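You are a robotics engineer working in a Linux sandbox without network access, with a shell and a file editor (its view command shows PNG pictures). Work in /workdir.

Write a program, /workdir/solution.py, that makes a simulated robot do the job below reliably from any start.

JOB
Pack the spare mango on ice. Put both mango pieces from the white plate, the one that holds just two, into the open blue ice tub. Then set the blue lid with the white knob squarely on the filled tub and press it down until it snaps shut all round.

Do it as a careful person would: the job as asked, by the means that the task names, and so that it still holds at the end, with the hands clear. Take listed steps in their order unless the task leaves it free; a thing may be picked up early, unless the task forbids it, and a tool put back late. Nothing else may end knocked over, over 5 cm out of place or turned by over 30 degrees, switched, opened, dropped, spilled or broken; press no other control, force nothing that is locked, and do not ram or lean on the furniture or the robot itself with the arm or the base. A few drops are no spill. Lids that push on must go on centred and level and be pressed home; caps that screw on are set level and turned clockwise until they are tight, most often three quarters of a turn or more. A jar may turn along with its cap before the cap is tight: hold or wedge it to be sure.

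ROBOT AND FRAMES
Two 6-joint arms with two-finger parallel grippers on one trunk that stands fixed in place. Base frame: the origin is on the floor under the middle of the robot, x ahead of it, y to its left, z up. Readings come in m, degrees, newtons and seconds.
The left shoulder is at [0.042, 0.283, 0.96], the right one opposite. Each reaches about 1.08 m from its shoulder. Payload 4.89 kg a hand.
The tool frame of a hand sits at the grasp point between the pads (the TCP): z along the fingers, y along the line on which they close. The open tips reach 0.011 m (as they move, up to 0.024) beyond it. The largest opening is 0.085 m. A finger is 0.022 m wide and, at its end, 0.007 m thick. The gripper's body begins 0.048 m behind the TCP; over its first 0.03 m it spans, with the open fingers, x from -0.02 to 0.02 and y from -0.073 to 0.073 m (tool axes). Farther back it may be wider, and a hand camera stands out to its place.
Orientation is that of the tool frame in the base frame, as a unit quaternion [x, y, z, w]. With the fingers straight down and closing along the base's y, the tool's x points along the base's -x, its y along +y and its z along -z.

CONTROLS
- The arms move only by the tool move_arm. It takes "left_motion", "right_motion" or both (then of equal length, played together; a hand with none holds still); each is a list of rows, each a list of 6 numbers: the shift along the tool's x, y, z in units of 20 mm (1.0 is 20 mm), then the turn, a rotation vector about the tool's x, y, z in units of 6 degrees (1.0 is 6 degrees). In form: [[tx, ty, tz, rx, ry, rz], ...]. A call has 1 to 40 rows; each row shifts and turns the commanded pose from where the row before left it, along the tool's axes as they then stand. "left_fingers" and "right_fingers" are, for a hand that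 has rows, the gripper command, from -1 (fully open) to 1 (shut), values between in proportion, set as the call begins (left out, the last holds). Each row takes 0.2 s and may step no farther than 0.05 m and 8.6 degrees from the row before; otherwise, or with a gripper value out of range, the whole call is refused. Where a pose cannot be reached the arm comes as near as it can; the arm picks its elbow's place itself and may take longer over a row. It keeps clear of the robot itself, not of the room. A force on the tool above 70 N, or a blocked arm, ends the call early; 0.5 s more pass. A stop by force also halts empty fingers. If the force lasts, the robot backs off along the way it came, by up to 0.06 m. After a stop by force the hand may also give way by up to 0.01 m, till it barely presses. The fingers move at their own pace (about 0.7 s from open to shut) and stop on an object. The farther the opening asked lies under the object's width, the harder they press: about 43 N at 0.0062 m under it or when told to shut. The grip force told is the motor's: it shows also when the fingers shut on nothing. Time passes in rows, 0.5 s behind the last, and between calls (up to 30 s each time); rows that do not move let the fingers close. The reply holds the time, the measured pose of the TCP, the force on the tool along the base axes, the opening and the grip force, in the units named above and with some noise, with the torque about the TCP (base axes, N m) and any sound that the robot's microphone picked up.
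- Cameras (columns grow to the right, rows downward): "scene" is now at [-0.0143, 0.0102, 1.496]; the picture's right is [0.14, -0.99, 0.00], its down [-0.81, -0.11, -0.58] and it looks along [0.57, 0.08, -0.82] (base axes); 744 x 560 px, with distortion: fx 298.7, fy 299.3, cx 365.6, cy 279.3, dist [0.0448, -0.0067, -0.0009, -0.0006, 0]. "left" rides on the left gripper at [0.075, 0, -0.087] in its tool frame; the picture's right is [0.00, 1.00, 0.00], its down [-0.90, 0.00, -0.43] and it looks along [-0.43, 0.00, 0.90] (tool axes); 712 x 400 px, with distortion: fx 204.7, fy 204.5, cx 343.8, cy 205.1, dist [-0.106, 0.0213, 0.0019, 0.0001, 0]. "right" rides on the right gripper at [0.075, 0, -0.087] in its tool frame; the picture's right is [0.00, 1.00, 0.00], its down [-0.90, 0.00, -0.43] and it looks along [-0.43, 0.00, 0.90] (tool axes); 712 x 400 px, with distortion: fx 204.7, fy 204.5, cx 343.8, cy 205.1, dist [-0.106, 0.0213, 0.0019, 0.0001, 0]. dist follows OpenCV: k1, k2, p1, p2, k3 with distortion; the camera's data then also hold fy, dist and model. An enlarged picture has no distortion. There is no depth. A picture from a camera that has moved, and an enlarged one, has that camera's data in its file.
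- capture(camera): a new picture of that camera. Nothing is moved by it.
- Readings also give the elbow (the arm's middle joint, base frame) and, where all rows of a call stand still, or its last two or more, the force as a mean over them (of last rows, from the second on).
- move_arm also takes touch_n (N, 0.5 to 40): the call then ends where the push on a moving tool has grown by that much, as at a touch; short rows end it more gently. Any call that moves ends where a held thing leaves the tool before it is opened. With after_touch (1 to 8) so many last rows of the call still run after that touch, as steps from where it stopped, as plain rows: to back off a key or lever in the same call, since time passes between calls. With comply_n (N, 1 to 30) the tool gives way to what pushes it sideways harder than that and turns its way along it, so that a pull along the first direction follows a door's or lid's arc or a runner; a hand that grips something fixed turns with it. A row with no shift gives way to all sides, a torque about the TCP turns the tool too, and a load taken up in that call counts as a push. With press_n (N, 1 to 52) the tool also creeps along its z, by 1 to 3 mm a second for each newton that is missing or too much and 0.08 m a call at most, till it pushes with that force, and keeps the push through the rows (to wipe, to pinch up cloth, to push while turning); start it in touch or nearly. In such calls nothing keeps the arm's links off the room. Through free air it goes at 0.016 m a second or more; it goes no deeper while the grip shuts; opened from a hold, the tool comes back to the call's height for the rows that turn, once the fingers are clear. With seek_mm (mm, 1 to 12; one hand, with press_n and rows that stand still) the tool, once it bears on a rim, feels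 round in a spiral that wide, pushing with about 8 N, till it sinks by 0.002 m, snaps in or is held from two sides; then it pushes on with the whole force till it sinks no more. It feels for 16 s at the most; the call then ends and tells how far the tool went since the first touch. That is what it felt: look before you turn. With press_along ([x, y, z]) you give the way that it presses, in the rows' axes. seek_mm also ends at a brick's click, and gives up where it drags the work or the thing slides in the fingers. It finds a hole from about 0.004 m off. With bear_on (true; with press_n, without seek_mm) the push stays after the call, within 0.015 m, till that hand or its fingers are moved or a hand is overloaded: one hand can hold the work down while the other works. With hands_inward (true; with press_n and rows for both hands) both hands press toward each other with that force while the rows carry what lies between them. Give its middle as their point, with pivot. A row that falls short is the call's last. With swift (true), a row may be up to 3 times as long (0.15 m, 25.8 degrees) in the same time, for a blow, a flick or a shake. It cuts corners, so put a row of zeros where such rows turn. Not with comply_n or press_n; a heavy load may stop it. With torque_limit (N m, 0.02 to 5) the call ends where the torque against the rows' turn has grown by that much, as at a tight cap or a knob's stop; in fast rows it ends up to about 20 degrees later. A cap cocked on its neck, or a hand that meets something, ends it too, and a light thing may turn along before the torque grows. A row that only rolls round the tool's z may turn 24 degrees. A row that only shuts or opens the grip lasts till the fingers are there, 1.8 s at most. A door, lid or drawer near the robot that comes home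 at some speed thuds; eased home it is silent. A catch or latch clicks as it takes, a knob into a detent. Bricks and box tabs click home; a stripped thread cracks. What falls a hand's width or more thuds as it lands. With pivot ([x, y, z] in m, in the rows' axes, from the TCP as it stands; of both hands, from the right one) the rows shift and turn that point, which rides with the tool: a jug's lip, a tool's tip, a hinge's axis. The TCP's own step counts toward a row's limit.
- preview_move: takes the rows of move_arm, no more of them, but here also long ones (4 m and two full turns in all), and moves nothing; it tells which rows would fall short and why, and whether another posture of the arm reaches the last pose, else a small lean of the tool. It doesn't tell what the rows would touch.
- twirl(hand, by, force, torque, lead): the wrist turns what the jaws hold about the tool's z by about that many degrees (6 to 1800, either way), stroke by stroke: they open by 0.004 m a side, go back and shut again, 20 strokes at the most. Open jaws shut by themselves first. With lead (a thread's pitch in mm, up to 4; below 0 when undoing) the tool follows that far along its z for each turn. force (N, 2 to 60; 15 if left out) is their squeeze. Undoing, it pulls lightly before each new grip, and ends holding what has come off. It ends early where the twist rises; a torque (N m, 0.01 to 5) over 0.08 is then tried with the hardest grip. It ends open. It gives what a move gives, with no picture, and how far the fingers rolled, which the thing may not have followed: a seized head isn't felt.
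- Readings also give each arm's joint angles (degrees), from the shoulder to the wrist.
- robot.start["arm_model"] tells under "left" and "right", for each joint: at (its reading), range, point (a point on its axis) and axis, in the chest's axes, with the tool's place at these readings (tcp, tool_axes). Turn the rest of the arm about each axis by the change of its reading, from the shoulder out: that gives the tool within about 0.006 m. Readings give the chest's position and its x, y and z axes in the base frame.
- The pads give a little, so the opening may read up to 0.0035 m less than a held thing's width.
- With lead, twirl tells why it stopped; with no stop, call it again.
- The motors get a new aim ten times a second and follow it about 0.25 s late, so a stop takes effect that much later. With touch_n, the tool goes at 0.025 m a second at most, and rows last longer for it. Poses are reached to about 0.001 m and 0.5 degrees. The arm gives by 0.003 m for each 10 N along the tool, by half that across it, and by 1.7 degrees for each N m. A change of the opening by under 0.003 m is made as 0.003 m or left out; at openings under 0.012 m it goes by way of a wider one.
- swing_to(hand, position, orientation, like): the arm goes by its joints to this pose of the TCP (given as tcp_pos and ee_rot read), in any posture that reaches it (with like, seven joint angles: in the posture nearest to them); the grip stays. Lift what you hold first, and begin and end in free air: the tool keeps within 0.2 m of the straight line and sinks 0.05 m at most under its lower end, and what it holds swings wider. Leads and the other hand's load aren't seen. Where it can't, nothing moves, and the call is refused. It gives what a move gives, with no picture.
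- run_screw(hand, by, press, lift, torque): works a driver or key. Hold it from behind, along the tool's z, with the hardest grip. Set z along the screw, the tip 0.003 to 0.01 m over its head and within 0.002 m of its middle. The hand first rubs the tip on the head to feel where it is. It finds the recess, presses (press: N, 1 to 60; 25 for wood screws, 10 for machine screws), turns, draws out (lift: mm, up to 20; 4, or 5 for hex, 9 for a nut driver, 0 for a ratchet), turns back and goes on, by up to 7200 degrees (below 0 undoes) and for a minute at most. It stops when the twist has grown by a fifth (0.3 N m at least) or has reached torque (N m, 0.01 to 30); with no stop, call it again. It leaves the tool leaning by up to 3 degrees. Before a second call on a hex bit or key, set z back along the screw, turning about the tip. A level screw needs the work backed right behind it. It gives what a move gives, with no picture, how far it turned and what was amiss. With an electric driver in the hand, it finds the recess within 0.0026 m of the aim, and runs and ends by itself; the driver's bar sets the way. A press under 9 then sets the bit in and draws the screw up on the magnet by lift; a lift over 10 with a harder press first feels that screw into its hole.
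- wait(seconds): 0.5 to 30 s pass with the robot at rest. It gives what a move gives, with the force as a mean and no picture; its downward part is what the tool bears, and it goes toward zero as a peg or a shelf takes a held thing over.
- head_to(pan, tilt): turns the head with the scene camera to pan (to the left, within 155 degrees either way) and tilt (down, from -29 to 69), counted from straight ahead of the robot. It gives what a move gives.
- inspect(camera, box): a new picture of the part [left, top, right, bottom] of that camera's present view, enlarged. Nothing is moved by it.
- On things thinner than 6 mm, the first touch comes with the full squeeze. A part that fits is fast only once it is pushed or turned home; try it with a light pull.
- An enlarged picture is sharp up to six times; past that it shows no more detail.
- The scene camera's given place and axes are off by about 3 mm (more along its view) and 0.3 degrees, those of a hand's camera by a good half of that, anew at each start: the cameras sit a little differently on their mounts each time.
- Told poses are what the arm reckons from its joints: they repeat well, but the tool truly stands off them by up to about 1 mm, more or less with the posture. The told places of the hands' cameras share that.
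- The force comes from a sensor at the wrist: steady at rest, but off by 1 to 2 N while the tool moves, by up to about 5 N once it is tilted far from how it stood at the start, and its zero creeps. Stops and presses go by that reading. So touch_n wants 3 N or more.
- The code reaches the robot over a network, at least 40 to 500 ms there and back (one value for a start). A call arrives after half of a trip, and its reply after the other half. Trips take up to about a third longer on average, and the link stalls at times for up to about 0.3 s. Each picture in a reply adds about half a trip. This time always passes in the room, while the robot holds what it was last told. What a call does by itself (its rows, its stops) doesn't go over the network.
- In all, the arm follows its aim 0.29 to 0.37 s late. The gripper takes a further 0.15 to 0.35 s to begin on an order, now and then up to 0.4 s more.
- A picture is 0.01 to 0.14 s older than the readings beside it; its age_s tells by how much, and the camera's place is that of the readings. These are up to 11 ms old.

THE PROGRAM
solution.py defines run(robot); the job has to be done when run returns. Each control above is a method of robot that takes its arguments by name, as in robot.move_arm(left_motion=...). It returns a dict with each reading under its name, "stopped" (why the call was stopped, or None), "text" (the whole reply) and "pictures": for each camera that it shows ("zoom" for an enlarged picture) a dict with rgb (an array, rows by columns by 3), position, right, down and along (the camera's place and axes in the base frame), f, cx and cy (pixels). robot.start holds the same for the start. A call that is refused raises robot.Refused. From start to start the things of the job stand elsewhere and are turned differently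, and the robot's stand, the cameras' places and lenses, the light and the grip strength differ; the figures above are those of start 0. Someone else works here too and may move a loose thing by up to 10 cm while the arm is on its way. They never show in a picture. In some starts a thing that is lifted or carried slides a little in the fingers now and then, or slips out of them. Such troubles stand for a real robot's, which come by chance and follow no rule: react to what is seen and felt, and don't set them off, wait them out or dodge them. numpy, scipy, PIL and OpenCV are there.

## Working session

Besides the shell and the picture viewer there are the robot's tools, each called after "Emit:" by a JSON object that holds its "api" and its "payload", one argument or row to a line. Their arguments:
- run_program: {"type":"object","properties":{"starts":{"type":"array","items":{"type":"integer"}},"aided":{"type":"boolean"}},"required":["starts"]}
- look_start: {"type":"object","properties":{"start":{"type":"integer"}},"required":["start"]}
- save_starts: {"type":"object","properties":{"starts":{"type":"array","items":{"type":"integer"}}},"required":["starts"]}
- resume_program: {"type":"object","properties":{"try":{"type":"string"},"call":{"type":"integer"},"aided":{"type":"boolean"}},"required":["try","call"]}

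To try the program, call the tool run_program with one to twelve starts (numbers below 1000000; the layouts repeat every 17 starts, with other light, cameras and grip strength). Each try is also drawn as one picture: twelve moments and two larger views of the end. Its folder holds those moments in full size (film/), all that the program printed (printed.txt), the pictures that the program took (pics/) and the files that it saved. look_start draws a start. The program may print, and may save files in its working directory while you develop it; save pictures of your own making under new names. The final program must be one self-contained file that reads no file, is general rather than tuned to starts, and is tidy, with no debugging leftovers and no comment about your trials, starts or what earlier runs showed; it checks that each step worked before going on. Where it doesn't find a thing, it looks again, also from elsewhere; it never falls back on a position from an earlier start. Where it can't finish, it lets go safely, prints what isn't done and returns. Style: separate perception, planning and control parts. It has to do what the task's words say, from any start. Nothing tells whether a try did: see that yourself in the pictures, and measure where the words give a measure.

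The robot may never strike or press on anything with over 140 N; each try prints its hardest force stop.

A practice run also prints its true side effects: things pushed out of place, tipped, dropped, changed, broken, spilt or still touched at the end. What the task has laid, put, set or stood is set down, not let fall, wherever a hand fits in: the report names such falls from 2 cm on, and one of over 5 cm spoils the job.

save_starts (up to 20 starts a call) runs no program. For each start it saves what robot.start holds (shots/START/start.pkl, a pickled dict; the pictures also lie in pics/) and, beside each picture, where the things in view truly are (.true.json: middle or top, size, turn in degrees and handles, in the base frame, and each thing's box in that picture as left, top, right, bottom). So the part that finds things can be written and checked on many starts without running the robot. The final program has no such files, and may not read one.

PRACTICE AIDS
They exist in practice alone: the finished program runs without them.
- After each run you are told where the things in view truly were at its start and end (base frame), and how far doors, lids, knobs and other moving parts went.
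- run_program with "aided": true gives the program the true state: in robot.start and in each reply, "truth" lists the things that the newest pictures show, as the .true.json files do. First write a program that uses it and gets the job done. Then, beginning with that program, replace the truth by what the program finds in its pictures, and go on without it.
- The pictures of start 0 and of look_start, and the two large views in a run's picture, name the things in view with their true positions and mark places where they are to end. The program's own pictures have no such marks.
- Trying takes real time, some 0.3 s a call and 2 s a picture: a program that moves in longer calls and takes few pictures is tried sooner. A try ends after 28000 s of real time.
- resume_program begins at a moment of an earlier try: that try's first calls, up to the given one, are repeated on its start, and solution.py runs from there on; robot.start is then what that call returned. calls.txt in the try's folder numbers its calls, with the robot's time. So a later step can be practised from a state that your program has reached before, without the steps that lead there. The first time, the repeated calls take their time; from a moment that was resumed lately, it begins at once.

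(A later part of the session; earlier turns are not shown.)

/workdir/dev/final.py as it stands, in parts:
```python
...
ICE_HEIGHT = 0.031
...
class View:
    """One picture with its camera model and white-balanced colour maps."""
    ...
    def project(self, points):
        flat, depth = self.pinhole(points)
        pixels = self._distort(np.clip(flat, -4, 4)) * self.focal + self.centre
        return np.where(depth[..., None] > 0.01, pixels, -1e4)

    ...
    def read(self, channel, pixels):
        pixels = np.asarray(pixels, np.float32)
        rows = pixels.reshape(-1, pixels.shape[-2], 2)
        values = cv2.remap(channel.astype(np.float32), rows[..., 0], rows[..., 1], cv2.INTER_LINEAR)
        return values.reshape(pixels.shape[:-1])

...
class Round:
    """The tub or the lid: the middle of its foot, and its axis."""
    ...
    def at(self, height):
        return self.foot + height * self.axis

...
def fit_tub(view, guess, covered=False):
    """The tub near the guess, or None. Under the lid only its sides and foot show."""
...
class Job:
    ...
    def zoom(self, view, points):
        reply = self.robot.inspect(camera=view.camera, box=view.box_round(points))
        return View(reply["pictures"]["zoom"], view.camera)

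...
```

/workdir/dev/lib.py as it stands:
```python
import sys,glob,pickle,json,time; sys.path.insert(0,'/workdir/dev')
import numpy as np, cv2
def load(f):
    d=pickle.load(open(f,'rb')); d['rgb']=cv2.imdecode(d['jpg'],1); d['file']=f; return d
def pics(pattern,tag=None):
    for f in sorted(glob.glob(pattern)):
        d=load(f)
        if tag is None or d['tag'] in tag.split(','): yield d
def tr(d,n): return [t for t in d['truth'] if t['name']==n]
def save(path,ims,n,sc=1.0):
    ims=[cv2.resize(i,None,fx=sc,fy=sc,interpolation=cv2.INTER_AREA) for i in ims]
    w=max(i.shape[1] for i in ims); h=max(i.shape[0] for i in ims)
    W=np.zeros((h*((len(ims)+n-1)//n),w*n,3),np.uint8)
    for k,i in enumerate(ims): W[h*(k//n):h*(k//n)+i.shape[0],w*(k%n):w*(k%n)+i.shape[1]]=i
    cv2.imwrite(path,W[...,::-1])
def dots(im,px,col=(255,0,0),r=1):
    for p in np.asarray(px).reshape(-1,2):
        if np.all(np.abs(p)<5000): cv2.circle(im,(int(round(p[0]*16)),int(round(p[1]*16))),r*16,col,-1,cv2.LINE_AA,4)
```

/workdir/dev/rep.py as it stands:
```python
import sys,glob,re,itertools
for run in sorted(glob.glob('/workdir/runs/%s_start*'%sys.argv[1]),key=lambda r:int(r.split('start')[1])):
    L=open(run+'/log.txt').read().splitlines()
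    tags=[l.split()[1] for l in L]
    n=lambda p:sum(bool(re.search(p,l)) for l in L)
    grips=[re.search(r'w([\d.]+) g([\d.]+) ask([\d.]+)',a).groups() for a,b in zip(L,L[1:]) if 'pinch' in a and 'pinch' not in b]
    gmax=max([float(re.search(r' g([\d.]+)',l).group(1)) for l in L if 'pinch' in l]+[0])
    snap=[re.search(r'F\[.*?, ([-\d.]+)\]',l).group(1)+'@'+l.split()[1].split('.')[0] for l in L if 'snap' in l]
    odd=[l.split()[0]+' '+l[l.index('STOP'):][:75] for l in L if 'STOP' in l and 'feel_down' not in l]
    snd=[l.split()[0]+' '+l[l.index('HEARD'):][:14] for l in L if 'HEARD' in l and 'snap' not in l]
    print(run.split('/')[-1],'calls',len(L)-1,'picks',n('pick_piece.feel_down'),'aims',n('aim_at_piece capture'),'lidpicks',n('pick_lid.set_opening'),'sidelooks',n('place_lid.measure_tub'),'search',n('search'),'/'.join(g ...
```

Emit:
{"api": "run_program", "payload": {
  "starts": [7,9,10,11,12,13,14,15,16,17],
  "aided": true
}}

```text
start 7: the program ran to its end; ended at 171 s after 121 calls; force stops 0; side effects: none; picture: runs/014_start7/film.png
truly, at the start (base frame, m): mango piece middle [0.608, 0.152, 0.867], turned -91.0 degrees; ice tub middle [0.577, -0.043, 0.888], turned 129.0 degrees; mango piece middle [0.61, 0.21, 0.867], turned -90.0 degrees; side plate middle [0.61, 0.18, 0.86], turned -90.0 degrees; ice tub lid middle [0.61, -0.25, 0.871], turned -90.0 degrees
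truly, at the end (base frame, m): mango piece middle [0.555, -0.037, 0.89], turned 8.0 degrees; ice tub middle [0.578, -0.042, 0.888], turned 129.0 degrees; mango piece middle [0.601, -0.041, 0.892], turned -11.0 degrees
truly, parts that move: blender speed dial turns from 0 (shut) to 120 (open) degrees: 0 at the start, 0 to 0 on the way, 0 at the end; pulse button slides from 0 (shut) to 3 (open) mm: -0 at the start, -0 to -0 on the way, -0 at the end; left counter cupboard door turns from 0 (shut) to 108 (open) degrees: 0 at the start, 0 to 0 on the way, 0 at the end; right counter cupboard door turns from 0 (shut) to 108 (open) degrees: 0 at the start, 0 to 0 on the way, 0 at the end
Both mango pieces are in the tub and its lid is snapped shut.
calls 121 clock 170.6

start 9: the program ran to its end; ended at 166 s after 117 calls; force stops 0; side effects: none; picture: runs/014_start9/film.png
truly, at the start (base frame, m): mango piece middle [0.608, 0.101, 0.867], turned -91.0 degrees; ice tub middle [0.58, -0.121, 0.888], turned -107.0 degrees; mango piece middle [0.61, 0.16, 0.867], turned -90.0 degrees; side plate middle [0.61, 0.13, 0.86], turned -90.0 degrees; ice cube middle [0.61, -0.098, 0.87], turned 37.0 degrees; ice tub lid middle [0.61, -0.3, 0.871], turned -90.0 degrees; tea strainer middle [0.785, 0.075, 0.874], turned 78.0 degrees; drinking glass middle [0.79, -0.32, 0.912], turned -50.0 degrees; drinking glass middle [0.775, -0.2, 0.912], turned -70.0 degrees
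truly, at the end (base frame, m): mango piece middle [0.559, -0.122, 0.891], turned 3.0 degrees; ice tub middle [0.58, -0.122, 0.888], turned -107.0 degrees; mango piece middle [0.604, -0.124, 0.891], turned -8.0 degrees; ice tub lid middle [0.58, -0.122, 0.943], turned -90.0 degrees
truly, parts that move: blender speed dial turns from 0 (shut) to 120 (open) degrees: 0 at the start, 0 to 0 on the way, 0 at the end; pulse button slides from 0 (shut) to 3 (open) mm: -0 at the start, -0 to -0 on the way, -0 at the end; left counter cupboard door turns from 0 (shut) to 108 (open) degrees: 0 at the start, 0 to 0 on the way, 0 at the end; right counter cupboard door turns from 0 (shut) to 108 (open) degrees: 0 at the start, 0 to 0 on the way, 0 at the end
Both mango pieces are in the tub and its lid is snapped shut.
calls 117 clock 166.2

start 10: the program ran to its end; ended at 311 s after 178 calls; force stops 0; side effects: none; picture: runs/014_start10/film.png
truly, at the start (base frame, m): mango piece middle [0.608, 0.151, 0.867], turned -91.0 degrees; ice tub middle [0.629, -0.034, 0.888], turned 103.0 degrees; mango piece middle [0.61, 0.21, 0.867], turned -90.0 degrees; ice tub lid middle [0.61, -0.25, 0.871], turned -90.0 degrees; side plate middle [0.61, 0.18, 0.86], turned -90.0 degrees; mango piece middle [0.895, 0.282, 1.126], turned -67.0 degrees; mango piece middle [0.907, 0.31, 1.17], turned -100.0 degrees; mango piece middle [0.918, 0.291, 1.109], turned 113.0 degrees; drinking glass middle [0.775, -0.15, 0.912], turned -70.0 degrees; drinking glass middle [0.79, -0.27, 0.912], turned -50.0 degrees; blender speed dial middle [0.845, 0.3, 0.936], turned to 0.0 degrees (shut 0.0, open 120.0); clear filler cap middle [0.94, 0.3, 1.243], turned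 123.0 degrees; blender lid middle [0.94, 0.3, 1.234], turned 123.0 degrees; mango piece middle [0.947, 0.281, 1.14], turned -165.0 degrees; spoon middle [0.765, 0.34, 0.859], turned -84.0 degrees; tea strainer middle [0.785, 0.125, 0.874], turned 78.0 degrees
truly, at the end (base frame, m): mango piece middle [0.608, -0.033, 0.891], turned 3.0 degrees; ice tub middle [0.628, -0.035, 0.888], turned 103.0 degrees; mango piece middle [0.658, -0.036, 0.891], turned -11.0 degrees
truly, parts that move: blender speed dial turns from 0 (shut) to 120 (open) degrees: 0 at the start, 0 to 0 on the way, 0 at the end; pulse button slides from 0 (shut) to 3 (open) mm: -0 at the start, -0 to -0 on the way, -0 at the end; left counter cupboard door turns from 0 (shut) to 108 (open) degrees: 0 at the start, 0 to 0 on the way, 0 at the end; right counter cupboard door turns from 0 (shut) to 108 (open) degrees: 0 at the start, 0 to 0 on the way, 0 at the end
Both mango pieces are in the tub and its lid is snapped shut.
calls 178 clock 311.0

start 11: the program ran to its end; ended at 160 s after 115 calls; force stops 0; side effects: none; picture: runs/014_start11/film.png
truly, at the start (base frame, m): mango piece middle [0.658, 0.101, 0.867], turned -91.0 degrees; ice tub middle [0.64, -0.061, 0.888], turned 2.0 degrees; mango piece middle [0.66, 0.16, 0.867], turned -90.0 degrees; ice tub lid middle [0.66, -0.3, 0.871], turned -90.0 degrees; drinking glass middle [0.825, -0.2, 0.912], turned -70.0 degrees; drinking glass middle [0.84, -0.32, 0.912], turned -50.0 degrees; side plate middle [0.66, 0.13, 0.86], turned -90.0 degrees
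truly, at the end (base frame, m): mango piece middle [0.612, -0.058, 0.869], turned -1.0 degrees; ice tub middle [0.64, -0.063, 0.888], turned 2.0 degrees; mango piece middle [0.664, -0.063, 0.892], turned -9.0 degrees
truly, parts that move: blender speed dial turns from 0 (shut) to 120 (open) degrees: 0 at the start, 0 to 0 on the way, 0 at the end; pulse button slides from 0 (shut) to 3 (open) mm: -0 at the start, -0 to -0 on the way, -0 at the end; left counter cupboard door turns from 0 (shut) to 108 (open) degrees: 0 at the start, 0 to 0 on the way, 0 at the end; right counter cupboard door turns from 0 (shut) to 108 (open) degrees: 0 at the start, 0 to 0 on the way, 0 at the end
Both mango pieces are in the tub and its lid is snapped shut.
calls 115 clock 160.1

start 12: the program ran to its end; ended at 171 s after 120 calls; force stops 0; side effects: none; picture: runs/014_start12/film.png
truly, at the start (base frame, m): mango piece middle [0.558, 0.102, 0.867], turned -91.0 degrees; ice tub middle [0.532, -0.093, 0.888], turned -112.0 degrees; mango piece middle [0.56, 0.16, 0.867], turned -90.0 degrees; ice tub lid middle [0.56, -0.3, 0.871], turned -90.0 degrees; side plate middle [0.56, 0.13, 0.86], turned -90.0 degrees; drinking glass middle [0.725, -0.2, 0.912], turned -70.0 degrees; drinking glass middle [0.74, -0.32, 0.912], turned -50.0 degrees; mango piece middle [0.845, 0.233, 1.126], turned -67.0 degrees; mango piece middle [0.857, 0.26, 1.17], turned -100.0 degrees; drinking glass middle [0.735, -0.08, 0.912], turned -90.0 degrees; mango piece middle [0.868, 0.241, 1.109], turned 113.0 degrees
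truly, at the end (base frame, m): mango piece middle [0.511, -0.09, 0.891], turned 3.0 degrees; ice tub middle [0.532, -0.094, 0.888], turned -112.0 degrees; mango piece middle [0.559, -0.095, 0.891], turned -9.0 degrees
truly, parts that move: blender speed dial turns from 0 (shut) to 120 (open) degrees: 0 at the start, 0 to 0 on the way, 0 at the end; pulse button slides from 0 (shut) to 3 (open) mm: -0 at the start, -0 to -0 on the way, -0 at the end; left counter cupboard door turns from 0 (shut) to 108 (open) degrees: 0 at the start, 0 to 0 on the way, 0 at the end; right counter cupboard door turns from 0 (shut) to 108 (open) degrees: 0 at the start, 0 to 0 on the way, 0 at the end
Both mango pieces are in the tub and its lid is snapped shut.
calls 120 clock 170.6

start 13: the program ran to its end; ended at 276 s after 152 calls; force stops 0; side effects: none; picture: runs/014_start13/film.png
truly, at the start (base frame, m): mango piece middle [0.658, 0.101, 0.867], turned -91.0 degrees; ice tub middle [0.594, -0.087, 0.888], turned 18.0 degrees; mango piece middle [0.66, 0.16, 0.867], turned -90.0 degrees; ice tub lid middle [0.66, -0.3, 0.871], turned -90.0 degrees; side plate middle [0.66, 0.13, 0.86], turned -90.0 degrees; drinking glass middle [0.825, -0.2, 0.912], turned -70.0 degrees; drinking glass middle [0.84, -0.32, 0.912], turned -50.0 degrees; drinking glass middle [0.85, -0.45, 0.912], turned -30.0 degrees; drinking glass middle [0.835, -0.08, 0.912], turned -90.0 degrees
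truly, at the end (base frame, m): mango piece middle [0.572, -0.085, 0.891], turned 3.0 degrees; ice tub middle [0.594, -0.087, 0.888], turned 18.0 degrees; mango piece middle [0.618, -0.088, 0.892], turned -9.0 degrees
truly, parts that move: blender speed dial turns from 0 (shut) to 120 (open) degrees: 0 at the start, 0 to 0 on the way, 0 at the end; pulse button slides from 0 (shut) to 3 (open) mm: -0 at the start, -0 to -0 on the way, -0 at the end; left counter cupboard door turns from 0 (shut) to 108 (open) degrees: 0 at the start, 0 to 0 on the way, 0 at the end; right counter cupboard door turns from 0 (shut) to 108 (open) degrees: 0 at the start, 0 to 0 on the way, 0 at the end
Both mango pieces are in the tub and its lid is snapped shut.
calls 152 clock 276.1

start 14: the program ran to its end; ended at 168 s after 121 calls; force stops 0; side effects: none; picture: runs/014_start14/film.png
truly, at the start (base frame, m): mango piece middle [0.558, 0.201, 0.867], turned -91.0 degrees; ice tub middle [0.508, 0.018, 0.888], turned -145.0 degrees; mango piece middle [0.56, 0.26, 0.867], turned -90.0 degrees; ice tub lid middle [0.56, -0.2, 0.871], turned -90.0 degrees; drinking glass middle [0.74, -0.22, 0.912], turned -50.0 degrees; drinking glass middle [0.725, -0.1, 0.912], turned -70.0 degrees; drinking glass middle [0.75, -0.35, 0.912], turned -30.0 degrees; ice cube middle [0.52, 0.054, 0.87], turned 71.0 degrees; mango piece middle [0.845, 0.332, 1.126], turned -67.0 degrees; mango piece middle [0.857, 0.36, 1.17], turned -100.0 degrees; side plate middle [0.56, 0.23, 0.86], turned -90.0 degrees; drinking glass middle [0.735, 0.02, 0.912], turned -90.0 degrees; mango piece middle [0.868, 0.341, 1.109], turned 113.0 degrees; mango piece middle [0.882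, 0.354, 1.156], turned -106.0 degrees; mango piece middle [0.886, 0.344, 1.164], turned 124.0 degrees; mango piece middle [0.897, 0.331, 1.14], turned -165.0 degrees
truly, at the end (base frame, m): mango piece middle [0.486, 0.019, 0.89], turned 3.0 degrees; ice tub middle [0.508, 0.018, 0.888], turned -145.0 degrees; mango piece middle [0.534, 0.017, 0.892], turned -8.0 degrees; side plate middle [0.56, 0.23, 0.86], turned -90.0 degrees
truly, parts that move: blender speed dial turns from 0 (shut) to 120 (open) degrees: 0 at the start, 0 to 0 on the way, 0 at the end; pulse button slides from 0 (shut) to 3 (open) mm: -0 at the start, -0 to -0 on the way, -0 at the end; left counter cupboard door turns from 0 (shut) to 108 (open) degrees: 0 at the start, 0 to 0 on the way, 0 at the end; right counter cupboard door turns from 0 (shut) to 108 (open) degrees: 0 at the start, 0 to 0 on the way, 0 at the end
Both mango pieces are in the tub and its lid is snapped shut.
calls 121 clock 167.8

start 15: the program ran to its end; ended at 186 s after 120 calls; force stops 0; side effects: none; picture: runs/014_start15/film.png
truly, at the start (base frame, m): mango piece middle [0.608, 0.151, 0.867], turned -91.0 degrees; ice tub middle [0.577, -0.05, 0.888], turned -92.0 degrees; mango piece middle [0.61, 0.21, 0.867], turned -90.0 degrees; side plate middle [0.61, 0.18, 0.86], turned -90.0 degrees; ice tub lid middle [0.61, -0.25, 0.871], turned -90.0 degrees
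truly, at the end (base frame, m): mango piece middle [0.556, -0.05, 0.891], turned 4.0 degrees; ice tub middle [0.576, -0.049, 0.888], turned -92.0 degrees; mango piece middle [0.601, -0.048, 0.891], turned -3.0 degrees
truly, parts that move: blender speed dial turns from 0 (shut) to 120 (open) degrees: 0 at the start, 0 to 0 on the way, 0 at the end; pulse button slides from 0 (shut) to 3 (open) mm: -0 at the start, -0 to -0 on the way, -0 at the end; left counter cupboard door turns from 0 (shut) to 108 (open) degrees: 0 at the start, 0 to 0 on the way, 0 at the end; right counter cupboard door turns from 0 (shut) to 108 (open) degrees: 0 at the start, 0 to 0 on the way, 0 at the end
Both mango pieces are in the tub and its lid is snapped shut.
calls 120 clock 186.0

start 16: the program ran to its end; ended at 185 s after 118 calls; force stops 0; side effects: none; picture: runs/014_start16/film.png
truly, at the start (base frame, m): mango piece middle [0.558, 0.151, 0.867], turned -91.0 degrees; ice tub middle [0.578, -0.063, 0.888], turned 86.0 degrees; mango piece middle [0.56, 0.21, 0.867], turned -90.0 degrees; side plate middle [0.56, 0.18, 0.86], turned -90.0 degrees; ice tub lid middle [0.56, -0.25, 0.871], turned -90.0 degrees; drinking glass middle [0.74, -0.27, 0.912], turned -50.0 degrees; drinking glass middle [0.725, -0.15, 0.912], turned -70.0 degrees; ice cube middle [0.598, -0.095, 0.87], turned -58.0 degrees; mango piece middle [0.845, 0.282, 1.126], turned -67.0 degrees; tea strainer middle [0.735, 0.125, 0.874], turned 78.0 degrees; mango piece middle [0.857, 0.31, 1.17], turned -100.0 degrees; mango piece middle [0.868, 0.291, 1.109], turned 113.0 degrees; drinking glass middle [0.75, -0.4, 0.912], turned -30.0 degrees; blender speed dial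 middle [0.795, 0.3, 0.936], turned to 0.0 degrees (shut 0.0, open 120.0); mango piece middle [0.881, 0.304, 1.156], turned -106.0 degrees; spoon middle [0.715, 0.34, 0.859], turned -84.0 degrees
truly, at the end (base frame, m): mango piece middle [0.555, -0.064, 0.891], turned 3.0 degrees; ice tub middle [0.577, -0.065, 0.888], turned 87.0 degrees; mango piece middle [0.603, -0.067, 0.892], turned -8.0 degrees; side plate middle [0.56, 0.18, 0.86], turned -90.0 degrees
truly, parts that move: blender speed dial turns from 0 (shut) to 120 (open) degrees: 0 at the start, 0 to 0 on the way, 0 at the end; pulse button slides from 0 (shut) to 3 (open) mm: -0 at the start, -0 to -0 on the way, -0 at the end; left counter cupboard door turns from 0 (shut) to 108 (open) degrees: 0 at the start, 0 to 0 on the way, 0 at the end; right counter cupboard door turns from 0 (shut) to 108 (open) degrees: 0 at the start, 0 to 0 on the way, 0 at the end
Both mango pieces are in the tub and its lid is snapped shut.
calls 118 clock 185.2

start 17: the program ran to its end; ended at 194 s after 123 calls; force stops 0; side effects: none; picture: runs/014_start17/film.png
truly, at the start (base frame, m): mango piece middle [0.658, 0.151, 0.867], turned -91.0 degrees; ice tub middle [0.633, -0.029, 0.888], turned -113.0 degrees; mango piece middle [0.66, 0.21, 0.867], turned -90.0 degrees; side plate middle [0.66, 0.18, 0.86], turned -90.0 degrees; ice tub lid middle [0.66, -0.25, 0.871], turned -90.0 degrees; mango piece middle [0.945, 0.282, 1.126], turned -67.0 degrees; spoon middle [0.815, 0.34, 0.859], turned -84.0 degrees; mango piece middle [0.957, 0.31, 1.17], turned -100.0 degrees; blender speed dial middle [0.895, 0.3, 0.936], turned to 0.0 degrees (shut 0.0, open 120.0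); tea strainer middle [0.835, 0.125, 0.874], turned 78.0 degrees; mango piece middle [0.968, 0.291, 1.109], turned 113.0 degrees; drinking glass middle [0.825, -0.15, 0.912], turned -70.0 degrees; drinking glass middle [0.84, -0.27, 0.912], turned -50.0 degrees; blender jar middle [0.977, 0.32, 1.116], turned 123.0 degrees; mango piece middle [0.997, 0.281, 1.14], turned -165.0 degrees; clear filler cap middle [0.99, 0.3, 1.243], turned 123.0 degrees
truly, at the end (base frame, m): mango piece middle [0.613, -0.029, 0.891], turned 4.0 degrees; ice tub middle [0.633, -0.029, 0.888], turned -113.0 degrees; mango piece middle [0.657, -0.032, 0.891], turned -5.0 degrees
truly, parts that move: blender speed dial turns from 0 (shut) to 120 (open) degrees: 0 at the start, 0 to 0 on the way, 0 at the end; pulse button slides from 0 (shut) to 3 (open) mm: -0 at the start, -0 to -0 on the way, -0 at the end; left counter cupboard door turns from 0 (shut) to 108 (open) degrees: 0 at the start, 0 to 0 on the way, 0 at the end; right counter cupboard door turns from 0 (shut) to 108 (open) degrees: 0 at the start, 0 to 0 on the way, 0 at the end
Both mango pieces are in the tub and its lid is snapped shut.
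calls 123 clock 194.2
```

```bash
cd /workdir; python3 dev/rep.py 014; grep -E "pinch" runs/014_start10/log.txt | sed -E 's/^(#[0-9]+).* w([0-9.]+) g([0-9.]+) ask([0-9.]+).*/\4:\2\/\3/' | tr '\n' ' '; echo; grep -v pinch runs/014_start10/log.txt | sed -n 13,75p | cut -c1-200
```

```text
014_start7 calls 121 picks 2 aims 4 lidpicks 1 sidelooks 1 search 0 1.4/1.6 gmax 1.6 ['38.0@press_lid']  
014_start9 calls 117 picks 2 aims 4 lidpicks 1 sidelooks 1 search 0 0.8/0.8 gmax 0.8 ['39.2@press_lid']  
014_start10 calls 178 picks 4 aims 8 lidpicks 1 sidelooks 1 search 0 1.2/0.8/1.0/1.2 gmax 1.2 ['19.0@press_lid']  
014_start11 calls 115 picks 2 aims 4 lidpicks 1 sidelooks 1 search 0 0.8/0.9 gmax 0.9 ['18.8@press_lid']  
014_start12 calls 120 picks 2 aims 4 lidpicks 1 sidelooks 1 search 0 0.8/1.0 gmax 1.0 ['39.9@press_lid']  
014_start13 calls 152 picks 3 aims 6 lidpicks 1 sidelooks 1 search 0 0.9/0.9/1.3 gmax 1.3 ['38.4@press_lid']  
014_start14 calls 121 picks 2 aims 4 lidpicks 1 sidelooks 1 search 0 1.0/0.8 gmax 1.0 ['29.3@press_lid']  
014_start15 calls 120 picks 2 aims 4 lidpicks 1 sidelooks 1 search 0 1.7/1.1 gmax 1.7 ['30.3@press_lid']  
014_start16 calls 118 picks 2 aims 4 lidpicks 1 sidelooks 1 search 0 1.1/1.7 gmax 1.7 ['16.9@press_lid']  
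014_start17 calls 123 picks 2 aims 5 lidpicks 1 sidelooks 1 search 0 1.3/1.1 gmax 1.3 ['28.8@press_lid']  
32.47:32.3/0.0 35.97:36.5/0.1 31.97:32.3/0.1 35.47:35.2/0.0 31.47:31.4/0.0 34.97:35.2/0.0 30.97:31.4/0.0 34.47:34.6/0.1 30.47:30.4/0.1 33.97:34.6/0.1 29.97:30.4/0.1 33.47:33.3/0.1 29.47:29.1/0.2 32.97:33.3/0.0 28.97:29.1/0.1 32.47:32.3/0.0 28.47:28.8/1.2 30.95:31.4/0.1 34.45:33.9/0.1 30.45:30.1/0.0 33.95:33.9/0.0 29.95:30.1/0.3 33.45:33.3/0.2 29.45:29.1/0.1 32.95:33.3/0.0 28.95:29.1/0.1 32.45:32.0/0.0 28.45:28.5/0.5 32.20:32.3/0.1 28.20:28.5/0.8 30.88:31.4/0.1 34.38:34.6/0.0 30.38:30.4/0.1 33.88:34.6/0.1 29.88:30.4/0.1 33.38:33.3/0.1 29.38:29.1/0.0 32.88:33.3/0.1 28.88:29.1/0.0 32.38:32.3/0.1 28.38:28.5/1.0 30.88:31.4/0.0 34.38:33.9/0.0 30.38:30.4/0.1 33.88:34.6/0.1 29.88:30.4/0.1 33.38:33.3/0.1 29.38:29.1/0.0 32.88:33.3/0.0 28.88:29.1/0.1 32.38:32.3/0.1 28.38:28.5/0.1 31.88:32.3/0.0 27.88:28.5/0.0 31.38:31.4/0.1 27.38:28.2/1.2 
#12 pick_piece.move l t19.2 p[0.6064, 0.1556, 0.9105] F[1.4, -1.0, 0.1] w49.3 g0.0 ask49.47 [lid [0.61, -0.25, 0.871] y-90 t0]
#13 pick_piece capture left
#14 pick_piece.feel_down.move l t24.7 p[0.6063, 0.1558, 0.8773] F[-0.1, -0.8, 0.4] w49.3 g0.1 STOP stopped in row 20 (left hand): the force on the tool changed by as muc
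#15 pick_piece.move l t25.9 p[0.6064, 0.1557, 0.8832] F[-0.3, -0.8, -0.6] w49.3 g0.0
#16 pick_piece.piece_in_jaws capture left
#34 pick_piece.carry_piece.move l t59.5 p[0.606, 0.1558, 0.9717] F[0.0, -0.9, -1.1] w28.8 g0.8 [piece [0.607, 0.152, 0.955] y-91 t13]
#35 pick_piece.carry_piece.piece_in_jaws capture left
#36 place_piece.carry_piece.move l t64.0 p[0.6046, -0.0355, 0.9709] F[1.7, 0.0, -0.8] w28.8 g0.8 [piece [0.609, -0.034, 0.954] y3 t12]
#37 place_piece.carry_piece.piece_in_jaws capture left
#38 place_piece capture left
#39 place_piece.feel_down.move l t73.0 p[0.6043, -0.0343, 0.9055] F[0.0, -0.4, -0.4] w28.8 g1.2 [piece [0.608, -0.033, 0.891] y3 t11]
#40 place_piece.let_go.set_opening l t74.4 p[0.6042, -0.0345, 0.9055] F[0.0, 0.0, -0.4] w36.5 g0.1 ask36.80
#41 place_piece.rise.move l t77.3 p[0.6038, -0.0344, 1.0408] F[-0.3, 0.1, -0.8] w36.5 g0.1
#42 look_into_tub.look_down_on.travel.move l t79.2 p[0.6277, -0.0354, 1.04] F[-0.2, -0.3, 0.0] w85.1 g0.1 ask85.00
#43 look_into_tub.look_down_on capture left
#44 look_into_tub.measure_tub inspect left
#45 pick_piece.aim_at_piece.travel.move l t82.9 p[0.6086, 0.2082, 1.0411] F[-0.2, -1.1, -0.4] w85.1 g0.0
#46 pick_piece.aim_at_piece capture left
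#47 pick_piece.aim_at_piece inspect left
#48 pick_piece.aim_at_piece.travel.move l t87.4 p[0.6107, 0.2086, 1.0398] F[-0.2, 0.1, -0.8] w85.1 g0.0
#49 pick_piece.aim_at_piece capture left
#50 pick_piece.aim_at_piece inspect left
#51 pick_piece.move l t90.5 p[0.6103, 0.2119, 0.9111] F[-0.1, -1.0, 0.0] w48.0 g0.0 ask47.95
#52 pick_piece capture left
#53 pick_piece.feel_down.move l t95.9 p[0.6102, 0.2118, 0.8778] F[-0.3, 0.2, 0.5] w48.0 g0.0 STOP stopped in row 19 (left hand): the force on the tool changed by as muc
#54 pick_piece.move l t97.1 p[0.6101, 0.2117, 0.884] F[-0.3, -0.5, -0.7] w48.0 g0.1
#55 pick_piece.piece_in_jaws capture left
#69 pick_piece.carry_piece.move l t123.1 p[0.61, 0.2119, 0.971] F[0.1, -0.7, -0.4] w28.5 g0.1 [piece [0.607, 0.209, 0.867] y-95 t2]
#70 pick_piece.carry_piece.piece_in_jaws capture left
#71 pick_piece.carry_piece.let_go.set_opening l t125.5 p[0.61, 0.2118, 0.9707] F[0.4, -0.5, -0.9] w36.5 g0.0 ask36.50
#72 look_into_tub.look_down_on.travel.rise.move l t127.0 p[0.6102, 0.2118, 1.0401] F[0.7, 0.4, -0.8] w36.5 g0.1
#73 look_into_tub.look_down_on.travel.move l t130.4 p[0.6274, -0.0345, 1.0414] F[0.5, -0.2, -0.2] w85.1 g0.0 ask85.00 [lid [0.61, -0.25, 0.871] y-90 t0]
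#74 look_into_tub.look_down_on capture left
#75 look_into_tub.measure_tub inspect left
#76 pick_piece.aim_at_piece.travel.move l t134.2 p[0.6062, 0.2075, 1.0394] F[1.1, -1.0, -0.6] w85.1 g0.1
#77 pick_piece.aim_at_piece capture left
#78 pick_piece.aim_at_piece inspect left
#79 pick_piece.aim_at_piece.travel.move l t138.9 p[0.6075, 0.208, 1.0407] F[0.1, 0.0, -0.7] w85.1 g0.1
#80 pick_piece.aim_at_piece capture left
#81 pick_piece.aim_at_piece inspect left
#82 pick_piece.move l t142.1 p[0.6078, 0.2114, 0.9115] F[-0.1, 0.0, 0.4] w48.3 g0.1 ask47.88
#83 pick_piece capture left
#84 pick_piece.feel_down.move l t147.8 p[0.6083, 0.2116, 0.8776] F[0.5, -0.9, 1.0] w48.3 g0.1 STOP stopped in row 21 (left hand): the force on the tool changed by as muc
#85 pick_piece.move l t149.0 p[0.6082, 0.2114, 0.8835] F[0.7, -0.5, -0.5] w48.3 g0.0
#86 pick_piece.piece_in_jaws capture left
#98 pick_piece.carry_piece.move l t172.1 p[0.6078, 0.2114, 0.9713] F[0.8, 0.0, -0.4] w28.5 g0.1
#99 pick_piece.carry_piece.piece_in_jaws capture left
#100 pick_piece.carry_piece.let_go.set_opening l t174.4 p[0.6079, 0.2113, 0.9712] F[0.2, -0.3, -0.1] w36.5 g0.1 ask36.50
#101 look_into_tub.look_down_on.travel.rise.move l t175.8 p[0.6077, 0.2113, 1.0405] F[0.2, 0.2, -0.4] w36.5 g0.1
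#102 look_into_tub.look_down_on.travel.move l t179.5 p[0.6277, -0.0354, 1.0401] F[0.6, 0.9, -0.6] w85.1 g0.1 ask85.00 [lid [0.61, -0.25, 0.871] y-90 t0]
#103 look_into_tub.look_down_on capture left
#104 look_into_tub.measure_tub inspect left
#105 pick_piece.aim_at_piece.travel.move l t183.2 p[0.6085, 0.2075, 1.039] F[1.3, -0.3, 0.1] w85.1 g0.0
#106 pick_piece.aim_at_piece capture left
#107 pick_piece.aim_at_piece inspect left
#108 pick_piece.aim_at_piece.travel.move l t188.0 p[0.6086, 0.2089, 1.0401] F[0.3, -0.2, 0.2] w85.1 g0.1
#109 pick_piece.aim_at_piece capture left
#110 pick_piece.aim_at_piece inspect left
#111 pick_piece.move l t191.1 p[0.6072, 0.2112, 0.9121] F[0.5, -0.1, -0.2] w48.0 g0.0 ask47.88
#112 pick_piece capture left
#113 pick_piece.feel_down.move l t196.8 p[0.6069, 0.2113, 0.8778] F[-0.8, -0.1, 1.2] w48.0 g0.0 STOP stopped in row 20 (left hand): the force on the tool changed by as muc
#114 pick_piece.move l t198.0 p[0.6069, 0.2111, 0.8837] F[-0.2, 0.1, 0.0] w48.0 g0.1
#115 pick_piece.piece_in_jaws capture left
```

```bash
cd /workdir; for s in 13 9 11 12 14; do grep -E "pinch|pick_piece.carry_piece.move" runs/014_start$s/log.txt | sed -E 's/^(#[0-9]+).* w([0-9.]+) g([0-9.]+) ask([0-9.]+).*/\4:\2\/\3/; s/.*carry.* w([0-9.]+) g([0-9.]+)(.*)/LIFT \1\/\2 \3\\n/' | grep -vE "^3[1-9]" | tr '\n' ' ' | sed 's/\\n/\n/g'; echo; done; grep -E "place_piece.(feel|let|rise)" runs/014_start11/log.txt | cut -c1-200
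cat > dev/dbg9.py <<'E'
from lib import *
from final import *
ims=[]
for run in sys.argv[1:]:
    ds=list(pics(f'runs/{run}/pic_*zoom.pkl','look_into_tub.measure_tub'))
    for d in (ds[0],ds[-1]): ims.append(d['rgb'][:,150:560])
save('/tmp/a.png',ims,4,1)
E
python3 dev/dbg9.py 014_start11 014_start13 014_start10 014_start15
```

```text
30.94:31.3/0.0 30.44:30.3/0.0 29.94:30.3/0.0 29.44:29.6/0.6 29.19:29.2/0.0 28.69:28.9/0.9 LIFT 28.9/1.1  [piece [0.659, 0.101, 0.953] y-91 t13]
 30.90:31.3/0.1 30.40:30.3/0.1 29.90:30.3/0.1 29.40:29.2/0.0 28.90:29.2/0.1 28.40:28.6/0.5 28.15:28.6/0.9 LIFT 28.6/0.0 
 30.87:31.3/0.0 30.37:30.3/0.0 29.87:30.3/0.0 29.37:29.2/0.0 28.87:29.2/0.1 28.37:28.6/0.0 27.87:28.6/0.1 27.37:27.9/1.3 LIFT 27.9/1.0  [piece [0.66, 0.16, 0.954] y-89 t2]
 
30.54:30.4/0.2 30.04:30.4/0.1 29.54:29.3/0.2 29.04:29.3/0.1 28.54:28.9/0.8 LIFT 28.9/0.9  [piece [0.606, 0.102, 0.955] y-91 t13]
 30.93:31.2/0.1 30.43:30.0/0.1 29.93:30.0/0.0 29.43:29.3/0.1 28.93:29.3/0.1 28.43:28.3/0.8 LIFT 28.3/0.9  [piece [0.608, 0.159, 0.954] y-89 t3]
 
30.86:31.3/0.2 30.36:30.3/0.1 29.86:30.3/0.1 29.36:29.2/0.1 28.86:29.2/0.0 28.36:28.9/0.8 LIFT 28.9/0.6  [piece [0.658, 0.102, 0.954] y-90 t12]
 30.88:30.9/0.1 30.38:30.9/0.0 29.88:29.9/0.2 29.38:29.9/0.0 28.88:28.9/0.0 28.38:28.9/0.1 27.88:28.6/0.9 LIFT 28.6/0.8  [piece [0.66, 0.16, 0.954] y-90 t2]
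 
30.85:31.3/0.1 30.35:30.4/0.0 29.85:30.4/0.1 29.35:29.5/0.1 28.85:28.8/0.8 LIFT 28.8/0.9  [piece [0.561, 0.101, 0.955] y-91 t12]
 30.90:31.3/0.0 30.40:30.4/0.0 29.90:30.4/0.1 29.40:29.1/0.0 28.90:29.1/0.1 28.40:28.5/0.0 27.90:28.5/0.1 27.40:27.9/1.0 LIFT 27.9/0.9  [piece [0.564, 0.161, 0.955] y-89 t2]
 
30.96:31.2/0.1 30.46:30.4/0.0 29.96:30.4/0.0 29.46:29.6/0.2 28.96:29.6/0.0 28.46:28.9/1.0 LIFT 28.9/1.1  [piece [0.56, 0.201, 0.954] y-91 t13]
 30.87:31.2/0.1 30.37:30.4/0.0 29.87:30.4/0.1 29.37:29.1/0.0 28.87:29.1/0.1 28.37:28.3/0.1 27.87:28.3/0.0 27.37:27.6/0.8 LIFT 27.6/1.7  [piece [0.563, 0.26, 0.954] y-91 t2]
 
#38 place_piece.feel_down.move l t57.8 p[0.6157, -0.062, 0.9053] F[-0.3, 0.1, 0.6] w28.9 g0.3 [piece [0.617, -0.06, 0.891] y3 t12]
#39 place_piece.let_go.set_opening l t59.1 p[0.6157, -0.062, 0.9048] F[-0.2, 0.3, 0.3] w36.7 g0.1 ask36.90 [piece [0.612, -0.057, 0.869] y0 t13]
#40 place_piece.rise.move l t61.7 p[0.6154, -0.0619, 1.0396] F[-0.3, 0.5, -0.1] w36.7 g0.1
#73 place_piece.feel_down.move l t109.3 p[0.6645, -0.0614, 0.9042] F[-0.1, 0.2, 0.7] w27.9 g0.6 [piece [0.664, -0.062, 0.892] y-9 t2]
#74 place_piece.let_go.set_opening l t110.5 p[0.6646, -0.0614, 0.9042] F[-0.3, 0.2, 0.2] w36.0 g0.0 ask35.90
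#75 place_piece.rise.move l t113.2 p[0.6637, -0.0615, 1.039] F[-0.2, 0.1, -0.4] w36.0 g0.1
```

View /tmp/a.png

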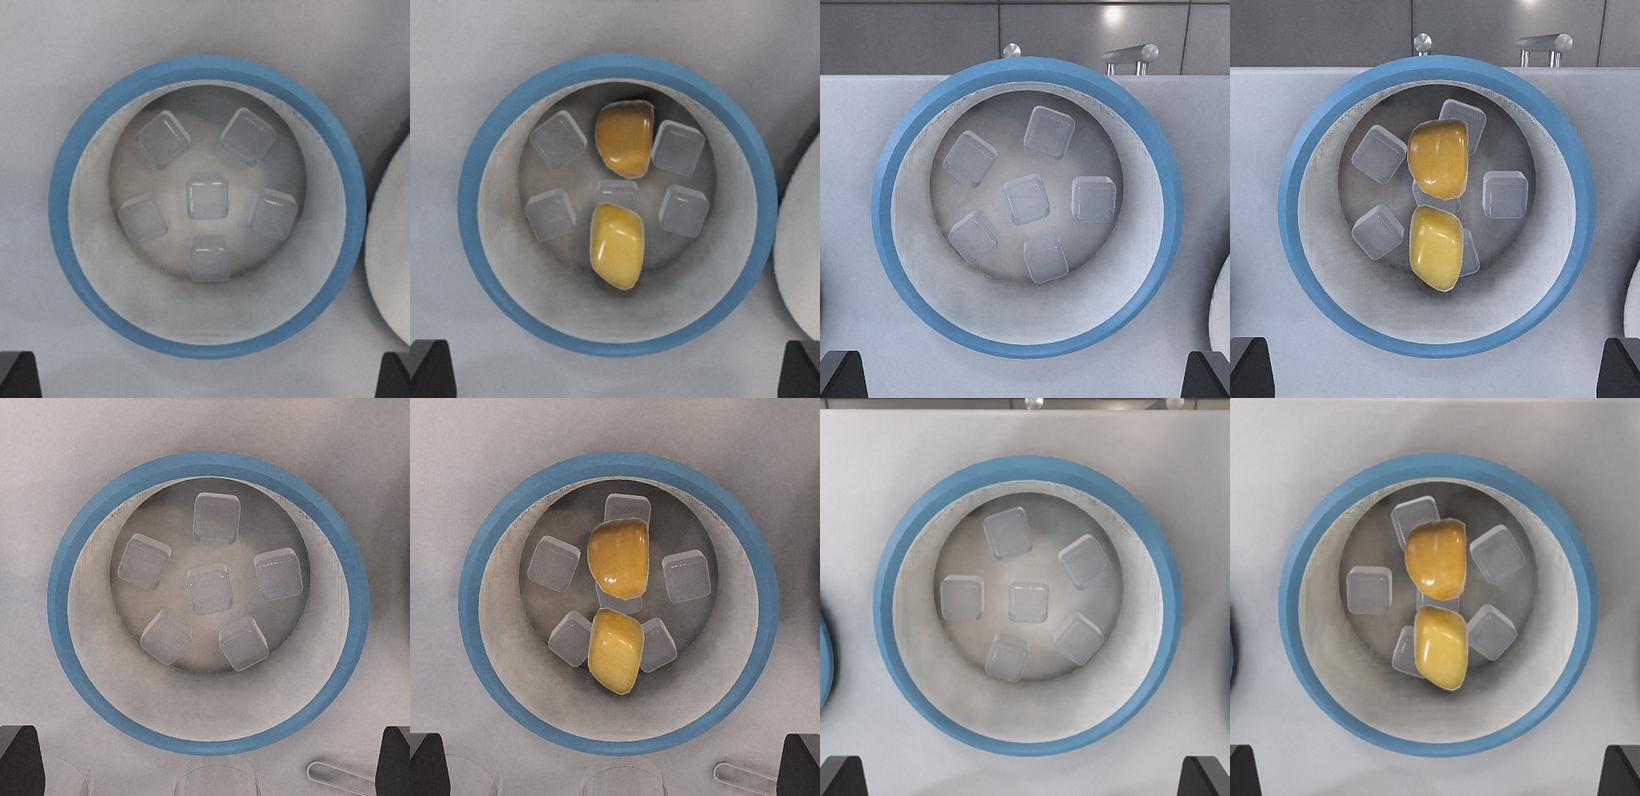

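```bash
cd /workdir; cat > dev/dbg10.py <<'E'
from lib import *
from final import *
np.set_printoptions(precision=1,suppress=True,linewidth=200)
def ice_map(v,tub,mode):
    cell=0.001; a,b=np.mgrid[-60:61,-60:61]*cell
    grid=tub.at(ICE_HEIGHT-0.004)+np.stack([a,b,0*a],-1); px=v.project(grid)
    t=v.read(v.tint,px); l=np.log(v.read(v.light,px)+0.02)
    ok=((np.hypot(a,b)<0.048)&~ndimage.binary_dilation(v.read(v.yellow,px)>0.1,iterations=5)).astype(float)
    def blur(x,s): return ndimage.gaussian_filter(x*ok,s)/(ndimage.gaussian_filter(ok,s)+1e-3)
    x={'t':t,'l':l,'tl':t+0.15*l,'e':np.minimum(ndimage.gaussian_gradient_magnitude(l,0.7),0.03)}[mode]
    m=(blur(x,3 if mode!='e' else 5)-blur(x,12))*ok
    return m/m[ok>0].std()
ims=[]
res={}
for run in sorted(glob.glob('runs/01[34]_start*')):
    for k,d in enumerate(list(pics(f'{run}/pic_*zoom.pkl','look_into_tub.measure_tub'))[:2]):
        v=View(d,'left'); t=tr(d,'ice tub')[0]; tub=fit_tub(v,Round(np.array(t['centre'])-[0,0,.038]))
        for mode in ('t','l','tl','e'):
            m=ice_map(v,tub,mode); ang=np.arange(0,360,5)
            sc=ndimage.map_coordinates(ndimage.uniform_filter(m,11),[60+36*np.cos(np.radians(ang)),60+36*np.sin(np.radians(ang))],order=1)
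            err=(ang-t['yaw']+36)%72-36
            far=np.abs(ang-180)>=(0 if k==0 else 130)
            res.setdefault((mode,k),[]).append(int(err[np.argmax(np.where(far,sc,-9))]))
            if mode=='tl' : ims.append(cv2.cvtColor(cv2.resize(np.clip(128+50*m,0,255).astype(np.uint8),None,fx=1.5,fy=1.5),cv2.COLOR_GRAY2RGB))
for k in res: print(k,res[k])
save('/tmp/a.png',ims,8,1)
E
python3 dev/dbg10.py
```

```text
('t', 0) [9, 6, 8, -9, -9, 4, 8, 9, 3, 8, 9, -9]
('l', 0) [0, 4, 12, 35, -30, -21, -17, 16, -17, -19, 0, -30]
('tl', 0) [9, 4, 1, 5, -10, -16, -12, 9, -12, -14, 9, -15]
('e', 0) [-26, 25, 22, 21, 21, -22, 17, -26, -20, 17, -26, -26]
('t', 1) [-7, -8, 1, -7, 5, 4, -4, -7, 8, -9, -7, -7]
('l', 1) [0, 4, -9, 30, 13, 4, -9, -10, 6, -9, 0, 35]
('tl', 1) [-7, -6, -9, -7, -10, 4, -4, -7, 8, -9, -7, -15]
('e', 1) [-27, -23, 19, 23, 18, 17, -19, -22, 21, 19, -27, -15]
```

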